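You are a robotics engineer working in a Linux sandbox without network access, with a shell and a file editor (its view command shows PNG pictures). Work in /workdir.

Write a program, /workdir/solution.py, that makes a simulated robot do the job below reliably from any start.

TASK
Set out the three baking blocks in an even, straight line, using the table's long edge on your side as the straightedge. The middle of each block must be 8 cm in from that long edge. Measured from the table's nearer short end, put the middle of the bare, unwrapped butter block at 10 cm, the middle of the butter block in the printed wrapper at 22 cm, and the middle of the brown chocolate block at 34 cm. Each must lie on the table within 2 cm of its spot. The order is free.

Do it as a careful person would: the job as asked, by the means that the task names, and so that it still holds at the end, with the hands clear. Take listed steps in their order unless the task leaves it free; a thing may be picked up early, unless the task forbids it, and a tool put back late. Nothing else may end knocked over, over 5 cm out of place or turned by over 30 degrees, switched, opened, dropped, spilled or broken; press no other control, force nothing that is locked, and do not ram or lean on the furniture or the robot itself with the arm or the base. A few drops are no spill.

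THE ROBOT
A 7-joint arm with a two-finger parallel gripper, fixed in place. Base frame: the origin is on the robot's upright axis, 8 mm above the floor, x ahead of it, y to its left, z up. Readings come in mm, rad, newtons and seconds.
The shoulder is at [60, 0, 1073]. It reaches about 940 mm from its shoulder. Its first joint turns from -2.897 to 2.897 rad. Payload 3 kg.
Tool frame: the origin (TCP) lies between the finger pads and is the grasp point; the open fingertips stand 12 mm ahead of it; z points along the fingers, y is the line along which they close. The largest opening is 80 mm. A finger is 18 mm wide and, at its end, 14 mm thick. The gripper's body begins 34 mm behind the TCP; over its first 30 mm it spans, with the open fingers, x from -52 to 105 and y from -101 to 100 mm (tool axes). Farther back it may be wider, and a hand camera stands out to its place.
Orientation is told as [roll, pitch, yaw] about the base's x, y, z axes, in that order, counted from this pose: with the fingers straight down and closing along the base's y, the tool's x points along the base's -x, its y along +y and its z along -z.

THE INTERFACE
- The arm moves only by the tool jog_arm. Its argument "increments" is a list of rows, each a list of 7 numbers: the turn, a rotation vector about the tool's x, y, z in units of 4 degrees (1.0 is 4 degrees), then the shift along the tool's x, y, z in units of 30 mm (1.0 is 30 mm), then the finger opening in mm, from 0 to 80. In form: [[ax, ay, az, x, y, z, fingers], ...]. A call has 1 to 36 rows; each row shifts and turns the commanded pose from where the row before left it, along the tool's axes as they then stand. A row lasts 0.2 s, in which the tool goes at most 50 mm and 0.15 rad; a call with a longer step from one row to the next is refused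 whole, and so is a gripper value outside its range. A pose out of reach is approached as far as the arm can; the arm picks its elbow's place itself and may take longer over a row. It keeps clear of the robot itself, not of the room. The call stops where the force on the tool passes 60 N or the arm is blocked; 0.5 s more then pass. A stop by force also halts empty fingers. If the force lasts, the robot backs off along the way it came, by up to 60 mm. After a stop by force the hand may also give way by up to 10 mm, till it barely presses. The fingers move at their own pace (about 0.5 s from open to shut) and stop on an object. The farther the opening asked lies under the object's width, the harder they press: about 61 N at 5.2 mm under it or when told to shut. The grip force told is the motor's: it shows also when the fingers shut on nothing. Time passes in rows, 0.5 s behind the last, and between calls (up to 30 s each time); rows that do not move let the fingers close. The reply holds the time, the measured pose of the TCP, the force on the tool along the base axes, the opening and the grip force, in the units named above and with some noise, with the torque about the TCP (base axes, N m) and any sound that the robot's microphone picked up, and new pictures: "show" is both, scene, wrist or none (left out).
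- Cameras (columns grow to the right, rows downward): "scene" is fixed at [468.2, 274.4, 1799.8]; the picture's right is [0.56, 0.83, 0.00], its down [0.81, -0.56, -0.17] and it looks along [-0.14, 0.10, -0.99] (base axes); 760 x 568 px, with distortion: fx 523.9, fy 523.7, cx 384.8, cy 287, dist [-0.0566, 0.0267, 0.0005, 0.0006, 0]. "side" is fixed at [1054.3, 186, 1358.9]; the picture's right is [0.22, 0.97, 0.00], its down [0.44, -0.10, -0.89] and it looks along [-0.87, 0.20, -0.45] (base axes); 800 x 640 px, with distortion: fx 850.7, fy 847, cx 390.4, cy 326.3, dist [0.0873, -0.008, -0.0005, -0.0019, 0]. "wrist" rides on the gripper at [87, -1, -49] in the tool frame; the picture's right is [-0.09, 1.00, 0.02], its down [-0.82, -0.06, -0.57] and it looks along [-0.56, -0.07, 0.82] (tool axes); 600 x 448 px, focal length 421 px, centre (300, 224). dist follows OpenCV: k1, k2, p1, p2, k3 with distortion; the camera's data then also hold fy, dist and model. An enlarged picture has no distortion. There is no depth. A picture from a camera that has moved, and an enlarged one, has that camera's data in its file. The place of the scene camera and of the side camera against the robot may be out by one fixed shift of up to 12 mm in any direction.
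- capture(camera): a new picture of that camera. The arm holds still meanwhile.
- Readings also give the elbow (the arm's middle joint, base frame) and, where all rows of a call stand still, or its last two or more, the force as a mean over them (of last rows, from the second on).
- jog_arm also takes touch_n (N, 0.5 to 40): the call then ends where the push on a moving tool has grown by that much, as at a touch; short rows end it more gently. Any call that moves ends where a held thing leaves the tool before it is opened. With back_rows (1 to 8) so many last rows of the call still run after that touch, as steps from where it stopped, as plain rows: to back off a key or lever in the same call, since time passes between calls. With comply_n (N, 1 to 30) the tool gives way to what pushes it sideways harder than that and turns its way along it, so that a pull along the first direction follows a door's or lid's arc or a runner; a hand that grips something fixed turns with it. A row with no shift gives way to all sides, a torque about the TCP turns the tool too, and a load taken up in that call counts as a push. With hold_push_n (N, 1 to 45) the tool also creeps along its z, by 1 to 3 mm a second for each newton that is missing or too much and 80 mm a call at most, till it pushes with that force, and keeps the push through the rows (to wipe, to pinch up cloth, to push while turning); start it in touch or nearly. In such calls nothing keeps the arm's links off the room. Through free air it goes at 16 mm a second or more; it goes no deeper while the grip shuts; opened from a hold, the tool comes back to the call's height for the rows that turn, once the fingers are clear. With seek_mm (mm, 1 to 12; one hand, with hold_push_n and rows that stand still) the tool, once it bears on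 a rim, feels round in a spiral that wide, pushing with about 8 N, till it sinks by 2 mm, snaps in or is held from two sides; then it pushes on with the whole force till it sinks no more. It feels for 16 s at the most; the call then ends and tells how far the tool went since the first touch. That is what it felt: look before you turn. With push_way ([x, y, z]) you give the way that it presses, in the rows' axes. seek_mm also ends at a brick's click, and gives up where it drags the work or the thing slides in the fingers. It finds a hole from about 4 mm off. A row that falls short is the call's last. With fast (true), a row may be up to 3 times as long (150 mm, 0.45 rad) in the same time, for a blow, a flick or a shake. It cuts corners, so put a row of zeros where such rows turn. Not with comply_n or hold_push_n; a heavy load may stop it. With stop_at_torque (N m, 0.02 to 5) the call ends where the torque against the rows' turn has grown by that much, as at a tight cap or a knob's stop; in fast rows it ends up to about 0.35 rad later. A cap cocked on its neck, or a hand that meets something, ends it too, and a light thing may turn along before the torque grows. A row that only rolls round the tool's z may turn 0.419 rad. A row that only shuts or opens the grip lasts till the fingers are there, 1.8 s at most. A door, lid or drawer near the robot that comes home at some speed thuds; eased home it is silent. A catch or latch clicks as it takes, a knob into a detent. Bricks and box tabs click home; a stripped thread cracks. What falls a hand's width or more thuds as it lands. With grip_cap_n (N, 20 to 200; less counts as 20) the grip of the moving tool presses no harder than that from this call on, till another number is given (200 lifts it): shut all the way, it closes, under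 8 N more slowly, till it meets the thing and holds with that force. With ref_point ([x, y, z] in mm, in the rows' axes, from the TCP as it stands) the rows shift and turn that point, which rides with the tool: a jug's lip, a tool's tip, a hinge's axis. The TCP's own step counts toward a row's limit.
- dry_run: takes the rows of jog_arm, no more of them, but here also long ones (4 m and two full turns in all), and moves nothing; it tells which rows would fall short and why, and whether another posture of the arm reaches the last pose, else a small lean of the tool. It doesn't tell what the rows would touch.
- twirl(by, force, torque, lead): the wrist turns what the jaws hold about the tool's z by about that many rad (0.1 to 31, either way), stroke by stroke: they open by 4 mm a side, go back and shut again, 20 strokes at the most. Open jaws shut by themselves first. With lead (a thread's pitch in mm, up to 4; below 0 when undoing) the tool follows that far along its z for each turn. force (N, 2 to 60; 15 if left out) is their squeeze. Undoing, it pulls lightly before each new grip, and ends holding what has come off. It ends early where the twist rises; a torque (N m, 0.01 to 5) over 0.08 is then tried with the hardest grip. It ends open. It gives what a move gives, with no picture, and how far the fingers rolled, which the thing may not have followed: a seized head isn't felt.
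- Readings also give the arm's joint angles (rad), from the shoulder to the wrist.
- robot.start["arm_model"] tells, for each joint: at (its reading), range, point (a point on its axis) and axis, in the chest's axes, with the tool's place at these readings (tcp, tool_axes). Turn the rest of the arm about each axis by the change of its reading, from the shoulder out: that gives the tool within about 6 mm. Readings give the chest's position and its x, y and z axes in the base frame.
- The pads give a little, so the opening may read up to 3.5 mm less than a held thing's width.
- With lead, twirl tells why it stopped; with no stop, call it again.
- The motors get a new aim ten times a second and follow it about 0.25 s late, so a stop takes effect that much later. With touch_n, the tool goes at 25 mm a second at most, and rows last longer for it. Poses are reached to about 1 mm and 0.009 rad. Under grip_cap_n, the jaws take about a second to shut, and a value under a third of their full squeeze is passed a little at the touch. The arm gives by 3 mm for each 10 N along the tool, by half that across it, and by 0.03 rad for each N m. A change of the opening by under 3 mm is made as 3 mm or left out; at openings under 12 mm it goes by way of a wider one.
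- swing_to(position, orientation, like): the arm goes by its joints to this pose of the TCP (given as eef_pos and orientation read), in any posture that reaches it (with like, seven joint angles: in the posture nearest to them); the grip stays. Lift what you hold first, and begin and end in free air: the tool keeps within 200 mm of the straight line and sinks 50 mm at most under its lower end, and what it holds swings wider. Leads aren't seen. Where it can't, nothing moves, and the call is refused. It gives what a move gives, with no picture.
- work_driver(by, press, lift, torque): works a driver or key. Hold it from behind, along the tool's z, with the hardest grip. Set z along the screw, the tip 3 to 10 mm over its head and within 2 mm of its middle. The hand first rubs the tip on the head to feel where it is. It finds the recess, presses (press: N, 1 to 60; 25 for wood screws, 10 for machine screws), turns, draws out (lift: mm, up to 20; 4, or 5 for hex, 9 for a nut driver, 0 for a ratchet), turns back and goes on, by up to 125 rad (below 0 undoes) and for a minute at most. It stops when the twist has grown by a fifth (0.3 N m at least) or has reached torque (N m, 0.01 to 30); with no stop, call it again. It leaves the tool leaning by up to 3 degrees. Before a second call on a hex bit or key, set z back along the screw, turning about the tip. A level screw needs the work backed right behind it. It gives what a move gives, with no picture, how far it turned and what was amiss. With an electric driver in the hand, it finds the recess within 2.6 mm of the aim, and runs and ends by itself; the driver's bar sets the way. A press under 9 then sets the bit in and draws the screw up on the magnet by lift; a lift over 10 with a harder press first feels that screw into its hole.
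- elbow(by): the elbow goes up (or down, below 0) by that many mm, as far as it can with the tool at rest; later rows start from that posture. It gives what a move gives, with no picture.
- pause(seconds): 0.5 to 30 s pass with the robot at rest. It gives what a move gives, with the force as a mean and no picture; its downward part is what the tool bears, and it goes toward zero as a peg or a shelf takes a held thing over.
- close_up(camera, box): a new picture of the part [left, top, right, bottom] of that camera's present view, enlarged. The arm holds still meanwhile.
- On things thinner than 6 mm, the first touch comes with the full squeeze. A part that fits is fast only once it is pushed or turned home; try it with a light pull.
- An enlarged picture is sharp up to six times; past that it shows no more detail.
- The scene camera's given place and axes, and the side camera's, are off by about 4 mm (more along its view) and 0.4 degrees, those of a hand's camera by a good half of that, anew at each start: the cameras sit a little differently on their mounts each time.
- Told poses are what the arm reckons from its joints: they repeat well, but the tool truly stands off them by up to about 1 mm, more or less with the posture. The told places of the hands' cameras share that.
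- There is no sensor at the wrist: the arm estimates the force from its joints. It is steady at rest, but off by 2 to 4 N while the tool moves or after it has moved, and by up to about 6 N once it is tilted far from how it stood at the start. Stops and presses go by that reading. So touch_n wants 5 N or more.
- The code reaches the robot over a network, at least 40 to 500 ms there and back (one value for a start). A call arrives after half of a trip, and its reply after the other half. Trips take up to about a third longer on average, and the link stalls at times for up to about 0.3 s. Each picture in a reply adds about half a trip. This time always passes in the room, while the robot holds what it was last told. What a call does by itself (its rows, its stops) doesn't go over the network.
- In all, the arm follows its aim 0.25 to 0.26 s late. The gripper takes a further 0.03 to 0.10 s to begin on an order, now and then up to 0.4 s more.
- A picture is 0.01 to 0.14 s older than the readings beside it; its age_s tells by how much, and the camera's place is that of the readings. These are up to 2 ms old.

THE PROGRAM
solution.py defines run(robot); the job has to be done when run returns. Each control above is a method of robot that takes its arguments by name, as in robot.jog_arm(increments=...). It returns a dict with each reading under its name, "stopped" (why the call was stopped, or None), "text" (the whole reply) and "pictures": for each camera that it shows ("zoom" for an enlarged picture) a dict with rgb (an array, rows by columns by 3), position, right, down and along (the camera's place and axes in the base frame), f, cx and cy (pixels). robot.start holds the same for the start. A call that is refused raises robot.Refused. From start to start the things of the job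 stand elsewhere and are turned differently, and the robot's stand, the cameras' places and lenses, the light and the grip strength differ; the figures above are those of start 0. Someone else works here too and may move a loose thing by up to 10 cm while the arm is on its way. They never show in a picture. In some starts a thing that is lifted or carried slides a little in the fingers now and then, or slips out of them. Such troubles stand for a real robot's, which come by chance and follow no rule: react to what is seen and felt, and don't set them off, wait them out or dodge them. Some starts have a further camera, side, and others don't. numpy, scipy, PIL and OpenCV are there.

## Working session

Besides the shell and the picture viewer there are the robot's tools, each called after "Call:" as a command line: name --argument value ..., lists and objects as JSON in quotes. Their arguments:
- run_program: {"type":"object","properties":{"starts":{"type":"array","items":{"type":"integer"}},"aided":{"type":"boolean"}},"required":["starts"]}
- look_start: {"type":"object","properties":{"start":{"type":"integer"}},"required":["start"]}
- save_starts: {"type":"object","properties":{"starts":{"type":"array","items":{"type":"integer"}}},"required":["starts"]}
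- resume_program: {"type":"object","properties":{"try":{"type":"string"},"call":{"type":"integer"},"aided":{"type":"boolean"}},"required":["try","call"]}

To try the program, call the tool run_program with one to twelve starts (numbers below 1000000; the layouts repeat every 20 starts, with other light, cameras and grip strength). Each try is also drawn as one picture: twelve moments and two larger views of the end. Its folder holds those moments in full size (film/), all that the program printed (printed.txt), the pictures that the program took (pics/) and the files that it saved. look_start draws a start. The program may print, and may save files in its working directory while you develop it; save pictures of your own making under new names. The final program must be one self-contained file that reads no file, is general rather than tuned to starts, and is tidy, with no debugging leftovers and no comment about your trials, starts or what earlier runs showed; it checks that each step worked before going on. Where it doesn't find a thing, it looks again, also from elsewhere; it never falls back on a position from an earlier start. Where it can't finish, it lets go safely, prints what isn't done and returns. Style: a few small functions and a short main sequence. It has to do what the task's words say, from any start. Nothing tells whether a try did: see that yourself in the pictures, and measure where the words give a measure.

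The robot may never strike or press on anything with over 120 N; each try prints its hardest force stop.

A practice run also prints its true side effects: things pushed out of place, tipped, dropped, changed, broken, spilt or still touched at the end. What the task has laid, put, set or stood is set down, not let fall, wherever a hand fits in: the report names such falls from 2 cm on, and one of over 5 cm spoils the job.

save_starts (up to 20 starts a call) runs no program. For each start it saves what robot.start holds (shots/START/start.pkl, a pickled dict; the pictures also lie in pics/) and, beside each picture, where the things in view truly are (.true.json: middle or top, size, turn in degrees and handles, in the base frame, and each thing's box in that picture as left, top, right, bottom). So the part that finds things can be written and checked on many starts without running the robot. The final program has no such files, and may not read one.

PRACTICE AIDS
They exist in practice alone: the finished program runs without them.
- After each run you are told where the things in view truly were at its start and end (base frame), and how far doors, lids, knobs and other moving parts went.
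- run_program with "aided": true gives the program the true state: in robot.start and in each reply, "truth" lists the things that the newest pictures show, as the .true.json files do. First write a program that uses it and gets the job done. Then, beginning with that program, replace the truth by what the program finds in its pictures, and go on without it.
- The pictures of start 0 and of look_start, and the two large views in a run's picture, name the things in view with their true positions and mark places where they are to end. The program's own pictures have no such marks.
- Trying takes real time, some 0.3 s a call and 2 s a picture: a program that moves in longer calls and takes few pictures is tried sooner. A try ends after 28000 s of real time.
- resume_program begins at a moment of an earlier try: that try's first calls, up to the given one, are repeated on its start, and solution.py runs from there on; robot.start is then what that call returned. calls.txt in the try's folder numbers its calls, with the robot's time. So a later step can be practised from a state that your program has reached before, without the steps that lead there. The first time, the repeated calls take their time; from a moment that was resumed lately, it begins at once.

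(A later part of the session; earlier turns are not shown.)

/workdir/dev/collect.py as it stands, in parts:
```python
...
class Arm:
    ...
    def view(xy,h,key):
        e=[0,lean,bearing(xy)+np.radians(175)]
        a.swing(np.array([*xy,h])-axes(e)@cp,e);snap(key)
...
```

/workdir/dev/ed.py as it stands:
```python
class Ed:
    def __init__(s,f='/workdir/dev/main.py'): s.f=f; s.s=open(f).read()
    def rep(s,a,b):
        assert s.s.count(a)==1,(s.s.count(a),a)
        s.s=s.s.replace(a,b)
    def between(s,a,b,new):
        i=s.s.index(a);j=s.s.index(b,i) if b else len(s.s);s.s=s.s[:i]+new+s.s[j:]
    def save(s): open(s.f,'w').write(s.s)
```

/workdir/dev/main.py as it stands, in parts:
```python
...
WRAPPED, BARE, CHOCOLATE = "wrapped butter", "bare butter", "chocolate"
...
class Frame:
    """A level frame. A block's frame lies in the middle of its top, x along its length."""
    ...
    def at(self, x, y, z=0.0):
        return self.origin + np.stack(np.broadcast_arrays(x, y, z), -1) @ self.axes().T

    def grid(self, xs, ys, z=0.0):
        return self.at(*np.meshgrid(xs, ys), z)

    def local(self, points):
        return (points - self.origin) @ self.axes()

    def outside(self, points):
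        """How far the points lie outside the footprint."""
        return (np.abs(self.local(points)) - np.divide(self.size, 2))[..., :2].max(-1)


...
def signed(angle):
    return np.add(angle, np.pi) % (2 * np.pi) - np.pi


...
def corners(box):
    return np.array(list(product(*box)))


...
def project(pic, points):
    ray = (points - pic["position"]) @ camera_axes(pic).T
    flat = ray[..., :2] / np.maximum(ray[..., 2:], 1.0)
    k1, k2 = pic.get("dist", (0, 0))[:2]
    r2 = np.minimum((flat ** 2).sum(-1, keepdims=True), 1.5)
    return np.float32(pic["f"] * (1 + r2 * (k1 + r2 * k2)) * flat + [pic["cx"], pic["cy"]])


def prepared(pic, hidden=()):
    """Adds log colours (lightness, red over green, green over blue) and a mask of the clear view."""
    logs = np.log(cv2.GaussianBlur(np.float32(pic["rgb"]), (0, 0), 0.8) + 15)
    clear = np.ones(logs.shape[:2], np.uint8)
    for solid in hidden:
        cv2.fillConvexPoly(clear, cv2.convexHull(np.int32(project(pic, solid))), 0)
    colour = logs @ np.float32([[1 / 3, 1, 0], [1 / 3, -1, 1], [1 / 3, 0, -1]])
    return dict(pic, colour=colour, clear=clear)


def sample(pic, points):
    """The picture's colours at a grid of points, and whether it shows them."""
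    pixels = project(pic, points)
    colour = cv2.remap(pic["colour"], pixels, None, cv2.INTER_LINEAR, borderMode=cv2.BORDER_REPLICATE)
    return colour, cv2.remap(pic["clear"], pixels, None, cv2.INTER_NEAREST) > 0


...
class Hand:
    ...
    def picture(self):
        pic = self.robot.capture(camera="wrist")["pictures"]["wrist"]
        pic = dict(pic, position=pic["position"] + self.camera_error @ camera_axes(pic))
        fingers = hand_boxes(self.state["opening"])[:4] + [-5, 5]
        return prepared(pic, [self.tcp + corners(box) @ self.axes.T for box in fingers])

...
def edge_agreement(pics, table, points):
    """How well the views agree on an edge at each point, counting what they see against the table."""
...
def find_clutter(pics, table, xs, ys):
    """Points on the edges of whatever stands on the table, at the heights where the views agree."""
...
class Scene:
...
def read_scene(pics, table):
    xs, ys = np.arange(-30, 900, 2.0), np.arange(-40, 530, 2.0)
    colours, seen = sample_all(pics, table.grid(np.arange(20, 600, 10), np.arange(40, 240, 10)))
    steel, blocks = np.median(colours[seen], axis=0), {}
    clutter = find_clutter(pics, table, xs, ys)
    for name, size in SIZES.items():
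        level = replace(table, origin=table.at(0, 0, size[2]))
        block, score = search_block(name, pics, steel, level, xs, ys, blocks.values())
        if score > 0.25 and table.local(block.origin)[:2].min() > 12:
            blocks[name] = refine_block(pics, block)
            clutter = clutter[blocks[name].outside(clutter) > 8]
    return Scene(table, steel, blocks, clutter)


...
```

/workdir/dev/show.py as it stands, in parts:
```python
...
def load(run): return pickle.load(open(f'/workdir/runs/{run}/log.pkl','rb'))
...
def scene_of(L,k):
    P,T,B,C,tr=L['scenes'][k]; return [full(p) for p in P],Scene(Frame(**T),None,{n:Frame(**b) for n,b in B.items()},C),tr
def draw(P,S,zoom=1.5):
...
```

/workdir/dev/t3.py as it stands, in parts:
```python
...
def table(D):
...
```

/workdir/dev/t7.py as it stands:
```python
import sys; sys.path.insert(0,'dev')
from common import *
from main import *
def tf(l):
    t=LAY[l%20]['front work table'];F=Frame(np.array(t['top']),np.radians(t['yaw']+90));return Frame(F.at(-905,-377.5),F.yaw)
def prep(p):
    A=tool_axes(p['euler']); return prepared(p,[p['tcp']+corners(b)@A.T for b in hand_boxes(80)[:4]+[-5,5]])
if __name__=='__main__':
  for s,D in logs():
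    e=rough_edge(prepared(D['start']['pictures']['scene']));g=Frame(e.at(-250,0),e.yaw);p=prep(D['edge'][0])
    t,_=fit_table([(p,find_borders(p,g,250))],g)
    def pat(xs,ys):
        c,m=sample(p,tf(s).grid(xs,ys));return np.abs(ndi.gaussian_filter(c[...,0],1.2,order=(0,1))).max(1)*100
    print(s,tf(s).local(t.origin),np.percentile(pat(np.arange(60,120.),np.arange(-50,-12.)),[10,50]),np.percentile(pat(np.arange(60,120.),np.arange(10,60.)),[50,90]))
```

```bash
cd /workdir && for s in 2 7 10 11 17; do echo == $s; grep -v '^    ' runs/015_start$s/debug.txt | head -40; cat runs/015_start$s/printed.txt | head; done
```

```text
== 2
TABLE [183.9 520.9 900. ] 313.14 [-0.  0. -0.]
TABLE [180.8 518.9 900. ] 312.97 [-2.2  2.5 -0.5]
TOP [180.8 518.9 891. ] [890.0, 890.0, 890.0]
  search wrapped butter 8 0.83 [682.  168.6 953. ]
  search bare butter 8 0.74 [685.  332.6 949. ]
  search chocolate 8 0.46 [577.7 659.1 911. ]
SCENE 6.5 2446 ('wrap', array([598.3, 127.5]), array([ 0.8, -1. ])) ('bare', array([480.4, 242.4]), array([ 1.6, -0.4])) ('choc', array([167.5, 386.4]), array([-0.3, -0.3]))
MOVE 5.0 bare butter [ 2.  0.  0. 20. 62. 80.] [100.  80.  58.] turn 19 lift 18
  search bare butter 1 0.77 [685.6 332.6 949. ]
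LOOK [-0.   0.9  0. ] -0.8 [-1.3  0.1]
  search wrapped butter 8 0.83 [682.  168.6 953. ]
  search bare butter 8 0.88 [306.  498.9 949. ]
  search chocolate 8 0.47 [579.1 657.6 911. ]
SCENE 5.7 2592 ('wrap', array([598.1, 127.6]), array([ 0.8, -0.8])) ('bare', array([100.3,  77.3]), array([0.6, 0.2])) ('choc', array([167. , 386.3]), array([-0.8, -0. ]))
MOVE 0.9 chocolate [  0.    0.3 -10.    2.5  50.   60. ] [340.  80.  20.] turn 2 lift 32
  search chocolate 1 0.57 [580.1 659.7 911. ]
LOOK [0.  0.8 0. ] 6.4 [-0.6 -0.3]
  search wrapped butter 8 0.83 [682.  168.6 953. ]
  search bare butter 8 0.87 [306.  498.9 949. ]
  search chocolate 8 0.62 [472.5 326.  911. ]
SCENE 5.9 2539 ('wrap', array([598.1, 127.5]), array([ 0.7, -0.9])) ('bare', array([100.4,  77.2]), array([0.7, 0.1])) ('choc', array([340.1,  82.1]), array([1.7, 1. ]))
MOVE 0.4 wrapped butter [ 2.  0.  0. 20. 62. 80.] [220.  80.  62.] turn 0 lift 75
  search wrapped butter 1 0.65 [674.4 161.3 953. ]
  search wrapped butter 8 0.83 [682.  168.6 953. ]
  search bare butter 8 0.88 [306.  498.9 949. ]
  search chocolate 8 0.61 [472.5 326.  911. ]
SCENE 6.4 2465 ('wrap', array([598.3, 127.5]), array([ 0.8, -1. ])) ('bare', array([100.4,  77.3]), array([0.7, 0.1])) ('choc', array([340.4,  82.1]), array([1.9, 0.8]))
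MOVE 0.3 wrapped butter [ 2.  0.  0. 20. 62. 80.] [220.  80.  62.] turn 0 lift 72
  search wrapped butter 1 0.61 [674.6 161.2 953. ]
  search wrapped butter 8 0.83 [682.  168.6 953. ]
  search bare butter 8 0.87 [306.  498.9 949. ]
  search chocolate 8 0.63 [472.5 326.  911. ]
SCENE 6.8 2699 ('wrap', array([598.3, 127.6]), array([ 0.9, -0.9])) ('bare', array([100.5,  77.2]), array([0.8, 0. ])) ('choc', array([340.1,  82.2]), array([1.8, 1.1]))
MOVE 0.4 wrapped butter [ 2.  0.  0. 20. 62. 80.] [220.  80.  62.] turn -1 lift 75
  search wrapped butter 1 0.63 [674.7 161.2 953. ]
  search wrapped butter 8 0.82 [682.  168.6 953. ]
  search bare butter 8 0.88 [306.  498.9 949. ]
  search chocolate 8 0.63 [472.5 326.  911. ]
SCENE 7.0 2522 ('wrap', array([598.1, 127.5]), array([ 0.7, -0.9])) ('bare', array([100.4,  77.3]), array([0.7, 0.1])) ('choc', array([340.2,  82. ]), array([1.7, 0.8]))
MOVE 0.4 wrapped butter [ 2.  0.  0. 20. 62. 80.] [220.  80.  62.] turn 0 lift 78
Broke off moving the wrapped butter: it is not where it was.
Broke off moving the wrapped butter: it is not where it was.
Broke off moving the wrapped butter: it is not where it was.
Broke off moving the wrapped butter: it is not where it was.
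Broke off moving the wrapped butter: it is not where it was.
Broke off moving the wrapped butter: it is not where it was.
Broke off moving the wrapped butter: it is not where it was.
Broke off moving the wrapped butter: it is not where it was.
Broke off moving the wrapped butter: it is not where it was.
Broke off moving the wrapped butter: it is not where it was.
== 7
TABLE [207.9 552.8 900. ] 309.27 [ 0. -0.  0.]
TABLE [207.  555.5 900. ] 308.6 [-0.3  0.1 -3.5]
TOP [207.  555.5 887. ] [887.0, 887.0, 887.0]
  search wrapped butter 8 0.67 [680.5 247.6 949. ]
  search bare butter 8 0.7 [492.5 271.6 945. ]
  search chocolate 8 0.58 [592.9 418.3 907. ]
SCENE 6.0 3441 ('wrap', array([535.7, 179.2]), array([-0.7, -0.4])) ('bare', array([401. ,  46.2]), array([ 0.2, -1.1])) ('choc', array([346.9, 216.5]), array([-1.4, -0.5]))
MOVE 3.0 bare butter [ 2.  0.  0. 20. 62. 80.] [100.  80.  58.] turn 40 lift 18
  search bare butter 1 0.79 [495.2 270.9 945. ]
LOOK [0.  0.9 0. ] 0.4 [-0.3  0.2]
  search wrapped butter 8 0.7 [680.5 247.6 949. ]
  search bare butter 8 0.84 [331.9 527.2 945. ]
  search chocolate 8 0.6 [592.9 418.3 907. ]
SCENE 5.8 3393 ('wrap', array([536., 179.]), array([-0.7, -0.7])) ('bare', array([99.9, 79.9]), array([ 0.7, -0.7])) ('choc', array([347. , 216.9]), array([-1. , -0.4]))
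MOVE 0.3 chocolate [ 0.  0.  0.  4. 50. 74.] [340.  80.  20.] turn 0 lift 18
  search chocolate 1 0.73 [598.9 421.8 907. ]
LOOK [0.  0.9 0. ] -0.5 [-1.  -0.5]
  search wrapped butter 8 0.7 [680.5 247.6 949. ]
  search bare butter 8 0.85 [331.9 527.2 945. ]
  search chocolate 8 0.59 [483.2 340.9 907. ]
SCENE 6.0 3317 ('wrap', array([536.3, 179.1]), array([-0.4, -0.9])) ('bare', array([99.9, 79.6]), array([ 0.5, -0.9])) ('choc', array([340. ,  80.9]), array([0.3, 0.2]))
MOVE 0.1 wrapped butter [ 2.  0.  0. 20. 62. 80.] [220.  80.  62.] turn 0 lift 38
  search wrapped butter 1 0.62 [676.9 244.4 949. ]
  search wrapped butter 8 0.69 [680.5 247.6 949. ]
  search bare butter 8 0.85 [331.9 527.2 945. ]
  search chocolate 8 0.58 [483.2 340.9 907. ]
SCENE 6.9 3633 ('wrap', array([536. , 179.2]), array([-0.5, -0.6])) ('bare', array([99.8, 79.7]), array([ 0.6, -0.7])) ('choc', array([339.9,  80.6]), array([0.1, 0.2]))
MOVE 0.1 wrapped butter [ 2.  0.  0. 20. 62. 80.] [220.  80.  62.] turn 0 lift 38
  search wrapped butter 1 0.61 [678.  243.1 949. ]
  search wrapped butter 8 0.7 [682.1 248.9 949. ]
  search bare butter 8 0.86 [331.9 527.2 945. ]
  search chocolate 8 0.6 [483.2 340.9 907. ]
SCENE 7.3 3378 ('wrap', array([535.9, 179.4]), array([-0.5, -0.4])) ('bare', array([99.8, 79.9]), array([ 0.7, -0.7])) ('choc', array([339.3,  80.9]), array([-0.1,  0.8]))
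MOVE 0.1 wrapped butter [ 2.  0.  0. 20. 62. 80.] [220.  80.  62.] turn 0 lift 38
  search wrapped butter 1 0.59 [678.1 243.3 949. ]
  search wrapped butter 8 0.72 [680.5 247.6 949. ]
  search bare butter 8 0.86 [331.9 527.2 945. ]
  search chocolate 8 0.61 [483.2 340.9 907. ]
SCENE 7.2 3539 ('wrap', array([536. , 178.9]), array([-0.8, -0.8])) ('bare', array([100. ,  79.9]), array([ 0.8, -0.8])) ('choc', array([339.6,  80.5]), array([-0.2,  0.3]))
MOVE 0.1 wrapped butter [ 2.  0.  0. 20. 62. 80.] [220.  80.  62.] turn 0 lift 38
Broke off moving the wrapped butter: it is not where it was.
Broke off moving the wrapped butter: it is not where it was.
Broke off moving the wrapped butter: it is not where it was.
Broke off moving the wrapped butter: it is not where it was.
All three blocks lie on their spots.
== 10
TABLE [515.8 256.7 900. ] 269.23 [ 0. -0. -0.]
TABLE [515.3 254.9 900. ] 270.28 [ 0.2 -0.5  1.4]
TOP [515.3 254.9 883.5] [883.0, 883.0, 883.0]
  search wrapped butter 8 0.79 [ 592.5 -404.7  945.5]
  search bare butter 8 0.77 [ 565.8 -268.9  941.5]
  search chocolate 8 0.53 [762.3  52.1 903.5]
SCENE 6.1 3122 ('wrap', array([660.6,  72.9]), array([-0.6, -0.4])) ('bare', array([523.5,  48.9]), array([-0.3, -0.4])) ('choc', array([204.4, 245.2]), array([-1.5, -1.3]))
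Not finished: the hand has no room to move the blocks. Not seen on its spot: wrapped butter, bare butter, chocolate.
== 11
TABLE [145.2 589.  900. ] 320.21 [0. 0. 0.]
TABLE [143.2 591.8 900. ] 319.56 [-1.1 -0.4 -6.6]
TOP [143.2 591.8 884.4] [885.0, 885.0, 885.0]
  search wrapped butter 8 0.74 [680.8 343.8 946.4]
  search bare butter 8 0.74 [571.2 276.9 942.4]
  search chocolate 8 0.67 [590.1 591.9 904.4]
SCENE 6.9 2491 ('wrap', array([569.9, 159.5]), array([-0.7,  1.5])) ('bare', array([530.5,  37.6]), array([1.3, 1.3])) ('choc', array([340. , 290.1]), array([-0.9,  1. ]))
MOVE 6.1 bare butter [ 2.   0.3 20.  20.  62.  80. ] [100.  80.  58.] turn -74 lift 18
  search bare butter 1 0.85 [570.8 273.5 942.4]
LOOK [-0.  -2.5  0. ] -0.5 [0.3 0.7]
  search wrapped butter 8 0.74 [680.8 343.8 946.4]
  search bare butter 8 0.68 [571.4 274.1 942.4]
  search chocolate 8 0.67 [590.1 591.9 904.4]
SCENE 6.6 2573 ('wrap', array([569.9, 159.9]), array([-0.4,  1.8])) ('bare', array([531.4,  37.2]), array([0.7, 1.4])) ('choc', array([340. , 289.8]), array([-1.1,  0.8]))
MOVE 6.1 bare butter [ 2.   0.4 20.  20.  62.  80. ] [100.  80.  58.] turn -73 lift 18
  search bare butter 1 0.72 [567.7 270.5 942.4]
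LOOK [ 0.  -2.3  0. ] 0.4 [0.8 0.9]
  search wrapped butter 8 0.74 [680.8 343.8 946.4]
  search bare butter 8 0.61 [572.7 275.6 942.4]
  search chocolate 8 0.67 [590.1 591.9 904.4]
SCENE 6.0 2532 ('wrap', array([569.9, 159.6]), array([-0.6,  1.6])) ('bare', array([532.8,  37.5]), array([1. , 1.7])) ('choc', array([339.9, 290. ]), array([-1.,  1.]))
MOVE 5.4 bare butter [ 2.   0.4 20.  20.  62.  80. ] [100.  80.  58.] turn -73 lift 18
  search bare butter 1 0.68 [569.  269.8 942.4]
LOOK [ 0.  -6.3  0. ] -0.0 [0.9 4.5]
  search wrapped butter 8 0.74 [680.8 343.8 946.4]
  search bare butter 8 0.6 [572.9 272.8 942.4]
  search chocolate 8 0.68 [590.1 591.9 904.4]
SCENE 5.6 2615 ('wrap', array([569.7, 159.6]), array([-0.7,  1.7])) ('bare', array([533.3,  35.4]), array([3. , 2.8])) ('choc', array([340.1, 290. ]), array([-0.9,  0.9]))
MOVE 5.8 bare butter [ 2.   0.3 20.  20.  62.  80. ] [100.  80.  58.] turn -77 lift 18
  search bare butter 1 0.67 [565.1 265.3 942.4]
  search wrapped butter 8 0.74 [680.8 343.8 946.4]
  search bare butter 8 0.6 [572.9 272.8 942.4]
  search chocolate 8 0.67 [590.1 591.9 904.4]
SCENE 6.0 2576 ('wrap', array([570. , 159.5]), array([-0.6,  1.4])) ('bare', array([533.5,  35.5]), array([3.2, 2.7])) ('choc', array([339.9, 290. ]), array([-1.,  1.]))
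MOVE 5.3 bare butter [ 2.   0.3 20.  20.  62.  80. ] [100.  80.  58.] turn -76 lift 18
  search bare butter 1 0.68 [564.1 266.9 942.4]
  search wrapped butter 8 0.74 [680.8 343.8 946.4]
  search bare butter 8 0.59 [572.9 272.8 942.4]
  search chocolate 8 0.67 [590.1 591.9 904.4]
SCENE 6.3 2463 ('wrap', array([569.9, 159.6]), array([-0.6,  1.6])) ('bare', array([533.4,  35.5]), array([3.1, 2.8])) ('choc', array([339.9, 290.1]), array([-1. ,  1.1]))
Broke off moving the bare butter: it is not in the fingers.
Broke off moving the bare butter: it is not in the fingers.
Broke off moving the bare butter: it is not in the fingers.
Broke off moving the bare butter: it is not where it was.
Broke off moving the bare butter: it is not where it was.
Broke off moving the bare butter: it is not where it was.
Broke off moving the bare butter: it is not where it was.
Broke off moving the bare butter: it is not where it was.
Broke off moving the bare butter: it is not where it was.
Broke off moving the bare butter: it is not where it was.
== 17
TABLE [139.9 595.6 900. ] 319.58 [ 0.  0. -0.]
TABLE [136.1 594.2 900. ] 319.79 [-2.   1.2  5.7]
TOP [136.1 594.2 894.9] [893.0, 893.0, 893.0]
  search wrapped butter 8 0.85 [665.2 259.6 956.9]
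  search bare butter 8 0.73 [586.1 457.4 952.9]
  search chocolate 8 0.56 [514.7 564.9 914.9]
SCENE 6.4 2086 ('wrap', array([621.,  85.]), array([ 2.3, -0.8])) ('bare', array([432.2, 185.6]), array([ 2. , -0.1])) ('choc', array([309. , 222.4]), array([2.7, 0.6]))
Leaving out one view of the corner: the table's edge is not in view.
Not finished: the hand has no room to move the blocks. Not seen on its spot: wrapped butter, bare butter, chocolate.
```

```bash
cd /workdir && python3 dev/show.py 015_start10 0 && cp dev/a.png dev/b.png && python3 dev/show.py 015_start17 0; cat runs/022_start0/slide.txt
```

```text
open down q0 turn 30 R 251 L 205 [56.6 -0.3] dyaw 0 tilt 0 26.0 0.1 [1.4, 0.4, 1.0] 
open push [50.1  3.3] dyaw 0 tilt 0 26.0 0.0 [0.7, -2.4, 1.9] 
open push [50.2  6.8] dyaw -1 tilt 0 26.0 0.0 [0.7, -1.0, 0.7] 
   error [-1.2 -7.6]
open down q1 turn 1 R 198 L 42 [-48.8  -0.8] dyaw 0 tilt 0 43.9 0.0 [0.6, -0.2, 1.4] 
open push [-41.   -1.8] dyaw 0 tilt 0 43.9 0.1 [-0.5, 2.1, -0.2] 
open push [-40.7  -1.3] dyaw 0 tilt 0 43.9 0.0 [0.4, 0.9, -0.4] 
   error [1.7 0.1]
open down q3 turn -61 R 52 L 89 [-47.6  -0.5] dyaw 0 tilt 0 43.9 0.0 [-0.7, -0.2, 1.8] 
open push [-40.7   4.9] dyaw 1 tilt 0 43.9 0.2 [0.6, -1.9, 0.6] 
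open push [-44.7   7.7] dyaw 7 tilt 0 43.9 0.1 [0.5, -1.9, 0.1] 
   error [ 8.6 -4.7]
butt down q3 turn 0 R 142 L 274 [47.6  0.1] dyaw 0 tilt 0 59.8 0.0 [-0.3, 0.3, 0.3] 
butt push [41.4  0.8] dyaw 0 tilt 0 59.8 0.1 [1.1, -1.3, 0.3] 
butt push [41.3 -1.9] dyaw 0 tilt 0 59.8 0.0 [2.1, -1.5, 1.2] 
   error [-1.2  0.9]
butt down q0 turn 0 R 393 L 51 [-76.3  -0.2] dyaw 0 tilt 0 26.3 0.2 [1.0, -1.1, 2.1] 
butt push [-69.5  -0.9] dyaw 0 tilt 0 26.3 0.3 [2.2, -0.4, 0.2] 
butt push [-69.2  -1.2] dyaw 0 tilt 0 26.3 0.0 [1.2, -0.4, 0.0] 
   error [ 1.3 -0.7]
butt down q2 turn -61 R 52 L 89 [-77.6   0.1] dyaw 0 tilt 0 26.5 0.0 [1.5, -1.1, 1.2] 
butt push [-72.    1.8] dyaw 10 tilt 0 26.5 0.0 [0.4, -1.8, -0.3] 
butt push [-63.5 -13.4] dyaw 37 tilt 0 26.5 0.1 [0.7, -0.7, -0.2] 
   error [-10.7   9.4]
```

View /workdir/dev/a.png

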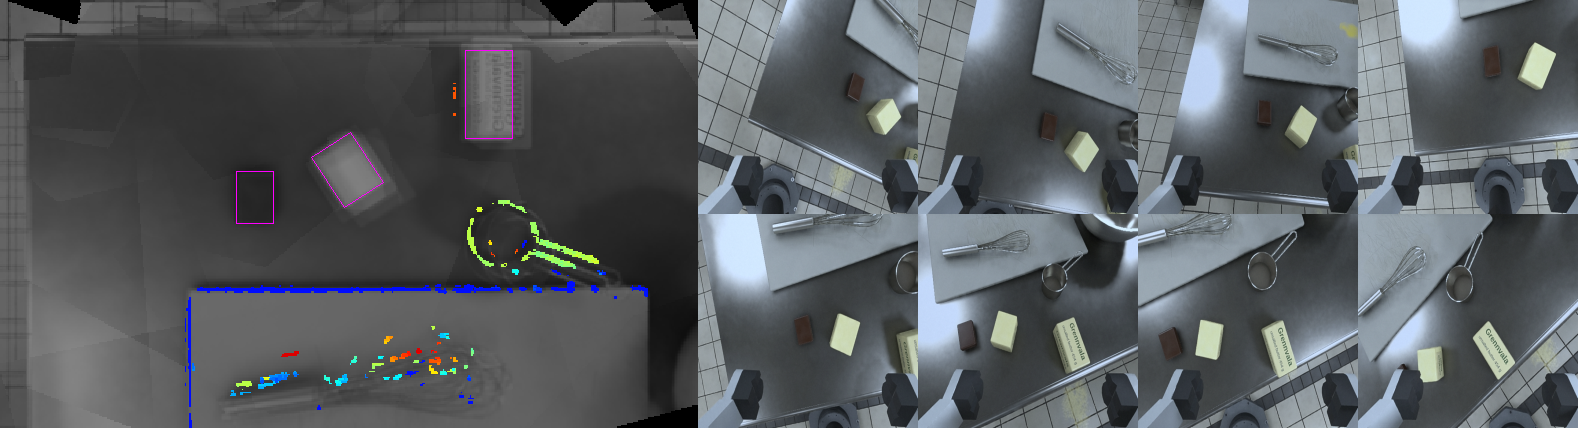

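View /workdir/dev/b.png

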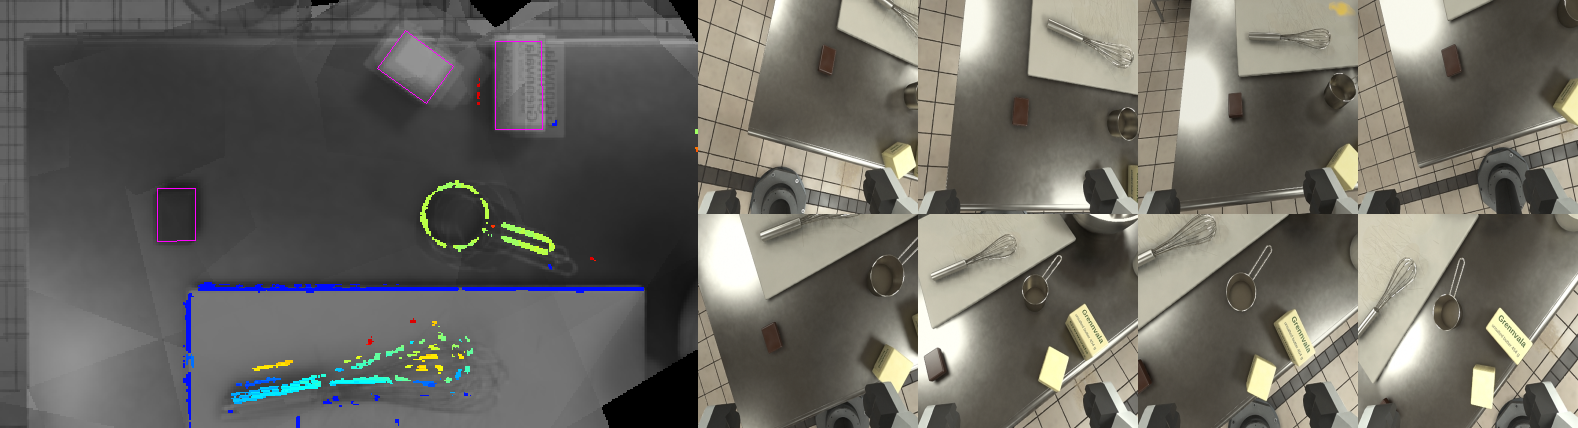

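```bash
cd /workdir && cp dev/main.py dev/main_v2.py && python3 - <<'E'
import sys; sys.path.insert(0,'dev')
from ed import Ed
e=Ed()
e.between('def prepared(','def sample(pic','''def prepared(pic):
    """Adds log colours (lightness, red over green, green over blue) and a mask of the clear view."""
    logs = np.log(cv2.GaussianBlur(np.float32(pic["rgb"]), (0, 0), 0.8) + 15)
    colour = logs @ np.float32([[1 / 3, 1, 0], [1 / 3, -1, 1], [1 / 3, 0, -1]])
    return dict(pic, colour=colour, clear=np.ones(logs.shape[:2], np.uint8))


def without(pic, solids):
    """The picture with convex solids, given by their corners, masked out."""
    clear = pic["clear"].copy()
    for solid in solids:
        cv2.fillConvexPoly(clear, cv2.convexHull(np.int32(project(pic, solid))), 0)
    return dict(pic, clear=clear)


''')
e.rep('return prepared(pic, [self.tcp','return without(prepared(pic), [self.tcp')
e.rep('''    clutter = find_clutter(pics, table, xs, ys)
    for name, size''','''    for name, size''')
e.rep('''            clutter = clutter[blocks[name].outside(clutter) > 8]
    return Scene(table, steel, blocks, clutter)''','''    solids = [block.at(*(corners([(-1, 1)] * 3) * np.add(block.size, 8) / 2 - [0, 0, block.size[2] / 2]).T)
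              for block in blocks.values()]
    return Scene(table, steel, blocks, find_clutter([without(pic, solids) for pic in pics], table, xs, ys))''')
e.save()
E
cat > dev/t11.py <<'E'
import sys; sys.path.insert(0,'dev')
from show import *
ims=[]
for r in ['015_start%d'%i for i in (1,2,3,7,9,10,11,13,17,19)]+['014_start0']:
    P,S,tr=scene_of(load(r),0)
    S=read_scene(P,S.table); im=draw(P,S,1.1); cv2.putText(im,r,(5,15),0,.5,(255,255,255)); ims.append(im)
    print(r,len(S.clutter),[(n,round(b.outside(S.clutter).min())) for n,b in S.blocks.items()])
ims.append(ims[0]*0)
cv2.imwrite('dev/a.png',np.vstack([np.hstack(ims[i:i+3]) for i in range(0,12,3)]))
E
python3 dev/t11.py
```

```text
015_start1 3616 [('wrapped butter', 43), ('bare butter', 5), ('chocolate', 9)]
015_start2 2574 [('wrapped butter', 8), ('bare butter', 1), ('chocolate', 11)]
015_start3 2846 [('wrapped butter', 2), ('bare butter', 4), ('chocolate', -22)]
015_start7 3482 [('wrapped butter', 0), ('bare butter', 5), ('chocolate', 10)]
015_start9 3339 [('wrapped butter', 104), ('bare butter', 3), ('chocolate', 10)]
015_start10 3094 [('wrapped butter', 68), ('bare butter', 80), ('chocolate', 56)]
015_start11 2476 [('wrapped butter', 27), ('bare butter', 10), ('chocolate', -23)]
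015_start13 3024 [('wrapped butter', 2), ('bare butter', 1), ('chocolate', 7)]
015_start17 2184 [('wrapped butter', 82), ('bare butter', 2), ('chocolate', 48)]
015_start19 3255 [('wrapped butter', 9), ('bare butter', 119), ('chocolate', 10)]
014_start0 5214 [('wrapped butter', 26), ('bare butter', 185), ('chocolate', 63)]
```

View /workdir/dev/a.png

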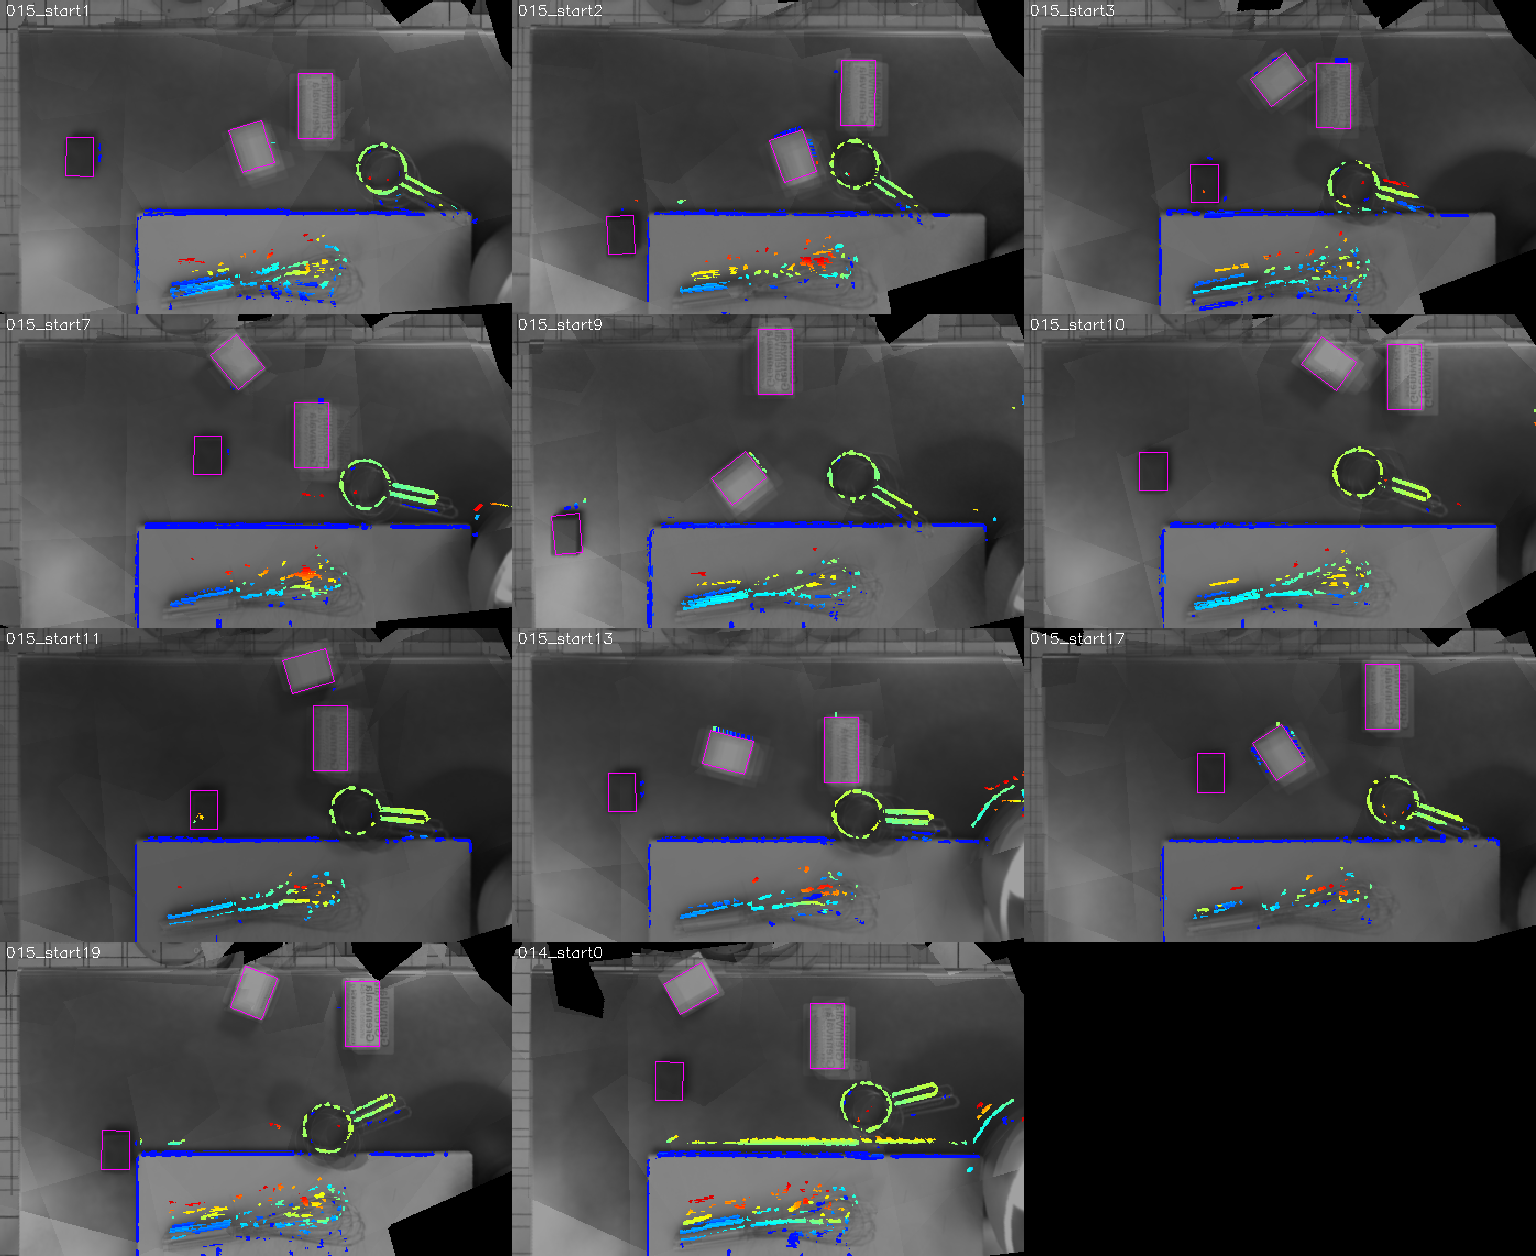

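```bash
cd /workdir && python3 - <<'E'
import sys; sys.path.insert(0,'dev')
from ed import Ed
e=Ed()
e.between('def find_clutter(','@dataclass\nclass Scene','''def outshone(pic, points, scores):
    """Whether a likelier point lies on the same line of sight."""
    pixels = project(pic, points)
    return scores < [0.8 * scores[near].max() for near in KDTree(pixels).query_ball_point(pixels, 4)]


def find_clutter(pics, table, xs, ys):
    """Points on the edges of whatever stands on the table, at the heights where the views agree."""
    heights = np.arange(-12, 94, 3.0)
    sweep = ndi.uniform_filter([edge_agreement(pics, table, table.grid(xs, ys, z)) for z in heights], (1, 5, 5))
    score, height = sweep.max(0), heights[sweep.argmax(0)]
    sharp = (score > 0.2) & (score > 0.8 * ndi.maximum_filter(score, 7)) & (height > -8)
    points = table.grid(xs, ys, height)[sharp]
    points = points[sum(outshone(pic, points, score[sharp]) for pic in pics) < 3]
    points[:, 2] = points[:, 2].clip(table.origin[2] + 14)  # an edge on the top is a low thing's foot
    return points[KDTree(points).query_ball_point(points, 20, return_length=True) >= 10]


''')
e.rep('np.add(block.size, 8) / 2','np.add(block.size, (18, 18, 0)) / 2')
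e.save()
E
python3 dev/t11.py
```

```text
015_start1 3103 [('wrapped butter', 47), ('bare butter', 54), ('chocolate', 80)]
015_start2 2094 [('wrapped butter', 24), ('bare butter', 23), ('chocolate', 19)]
015_start3 2303 [('wrapped butter', 58), ('bare butter', 136), ('chocolate', -21)]
015_start7 3116 [('wrapped butter', 21), ('bare butter', 84), ('chocolate', 10)]
015_start9 2903 [('wrapped butter', 104), ('bare butter', 26), ('chocolate', 12)]
015_start10 2856 [('wrapped butter', 68), ('bare butter', 80), ('chocolate', 56)]
015_start11 2242 [('wrapped butter', 27), ('bare butter', 190), ('chocolate', 13)]
015_start13 2600 [('wrapped butter', 12), ('bare butter', 88), ('chocolate', 8)]
015_start17 1877 [('wrapped butter', 82), ('bare butter', 78), ('chocolate', 82)]
015_start19 2697 [('wrapped butter', 87), ('bare butter', 136), ('chocolate', 8)]
014_start0 4003 [('wrapped butter', 26), ('bare butter', 185), ('chocolate', 63)]
```

View /workdir/dev/a.png

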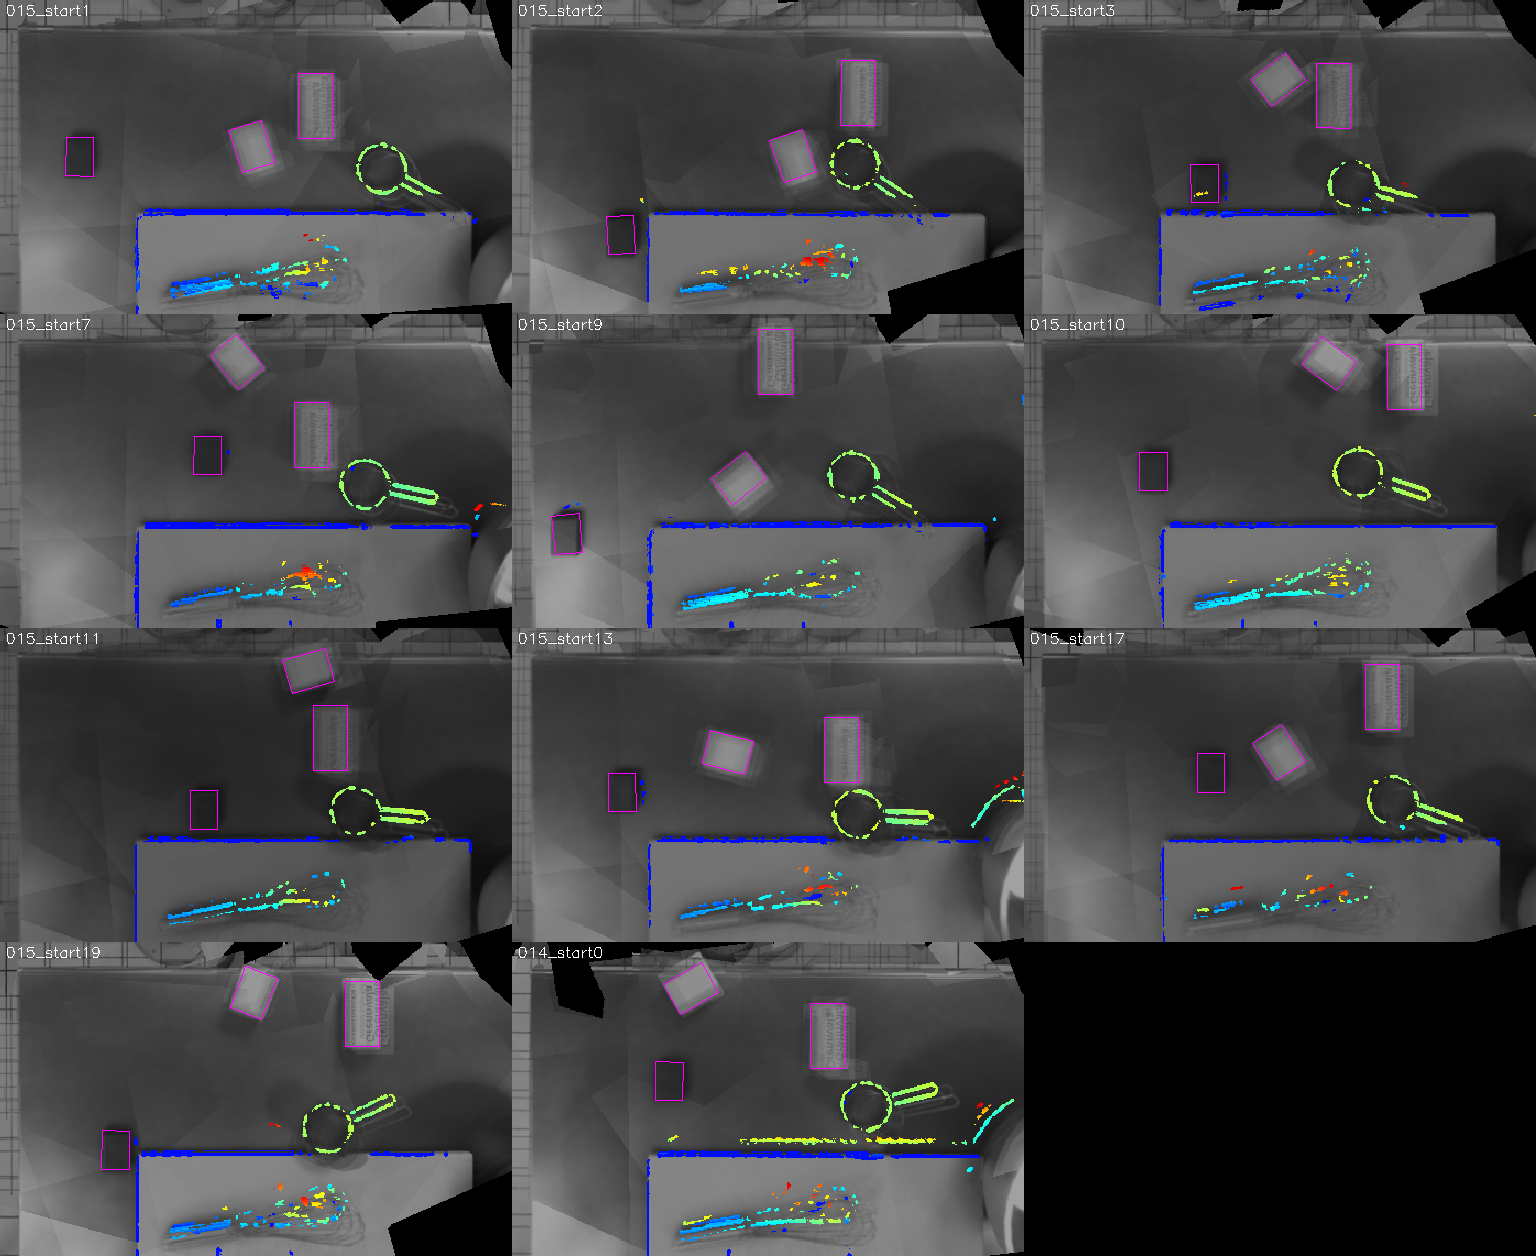

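```bash
cd /workdir && cat > dev/t12.py <<'E'
import sys; sys.path.insert(0,'dev')
from show import *
rows=[]
for r in ['015_start%d'%i for i in (2,3,9,13,19)]:
    P,S,tr=scene_of(load(r),0); b=S.blocks[CHOCOLATE]; row=[]
    F=Frame(b.origin,S.table.yaw); s=np.arange(-66,66,2/3)
    for p in P:
        im=cv2.remap(np.ascontiguousarray(p['rgb'][...,::-1]),project(p,F.grid(s,s)),None,cv2.INTER_CUBIC)
        im=(255*(im/255)**.6).astype(np.uint8)
        q=(F.local(b.at(np.array([1,1,-1,-1])*35,np.array([1,-1,-1,1])*25))[:,:2]+66)*1.5
        for c in q: cv2.circle(im,tuple(np.int32(c)),1,(255,0,255))
        row.append(im)
    rows.append(np.hstack(row)); print(r,np.degrees(signed(2*(b.yaw-np.radians(tr[CHOCOLATE]['yaw'])))/2))
cv2.imwrite('dev/a.png',np.vstack(rows))
E
python3 dev/t12.py
```

```text
015_start2 -3.0082745202732117
015_start3 -0.6964493299394828
015_start9 -5.2744137873153685
015_start13 -0.11934853893156597
015_start19 1.516416794938304
```

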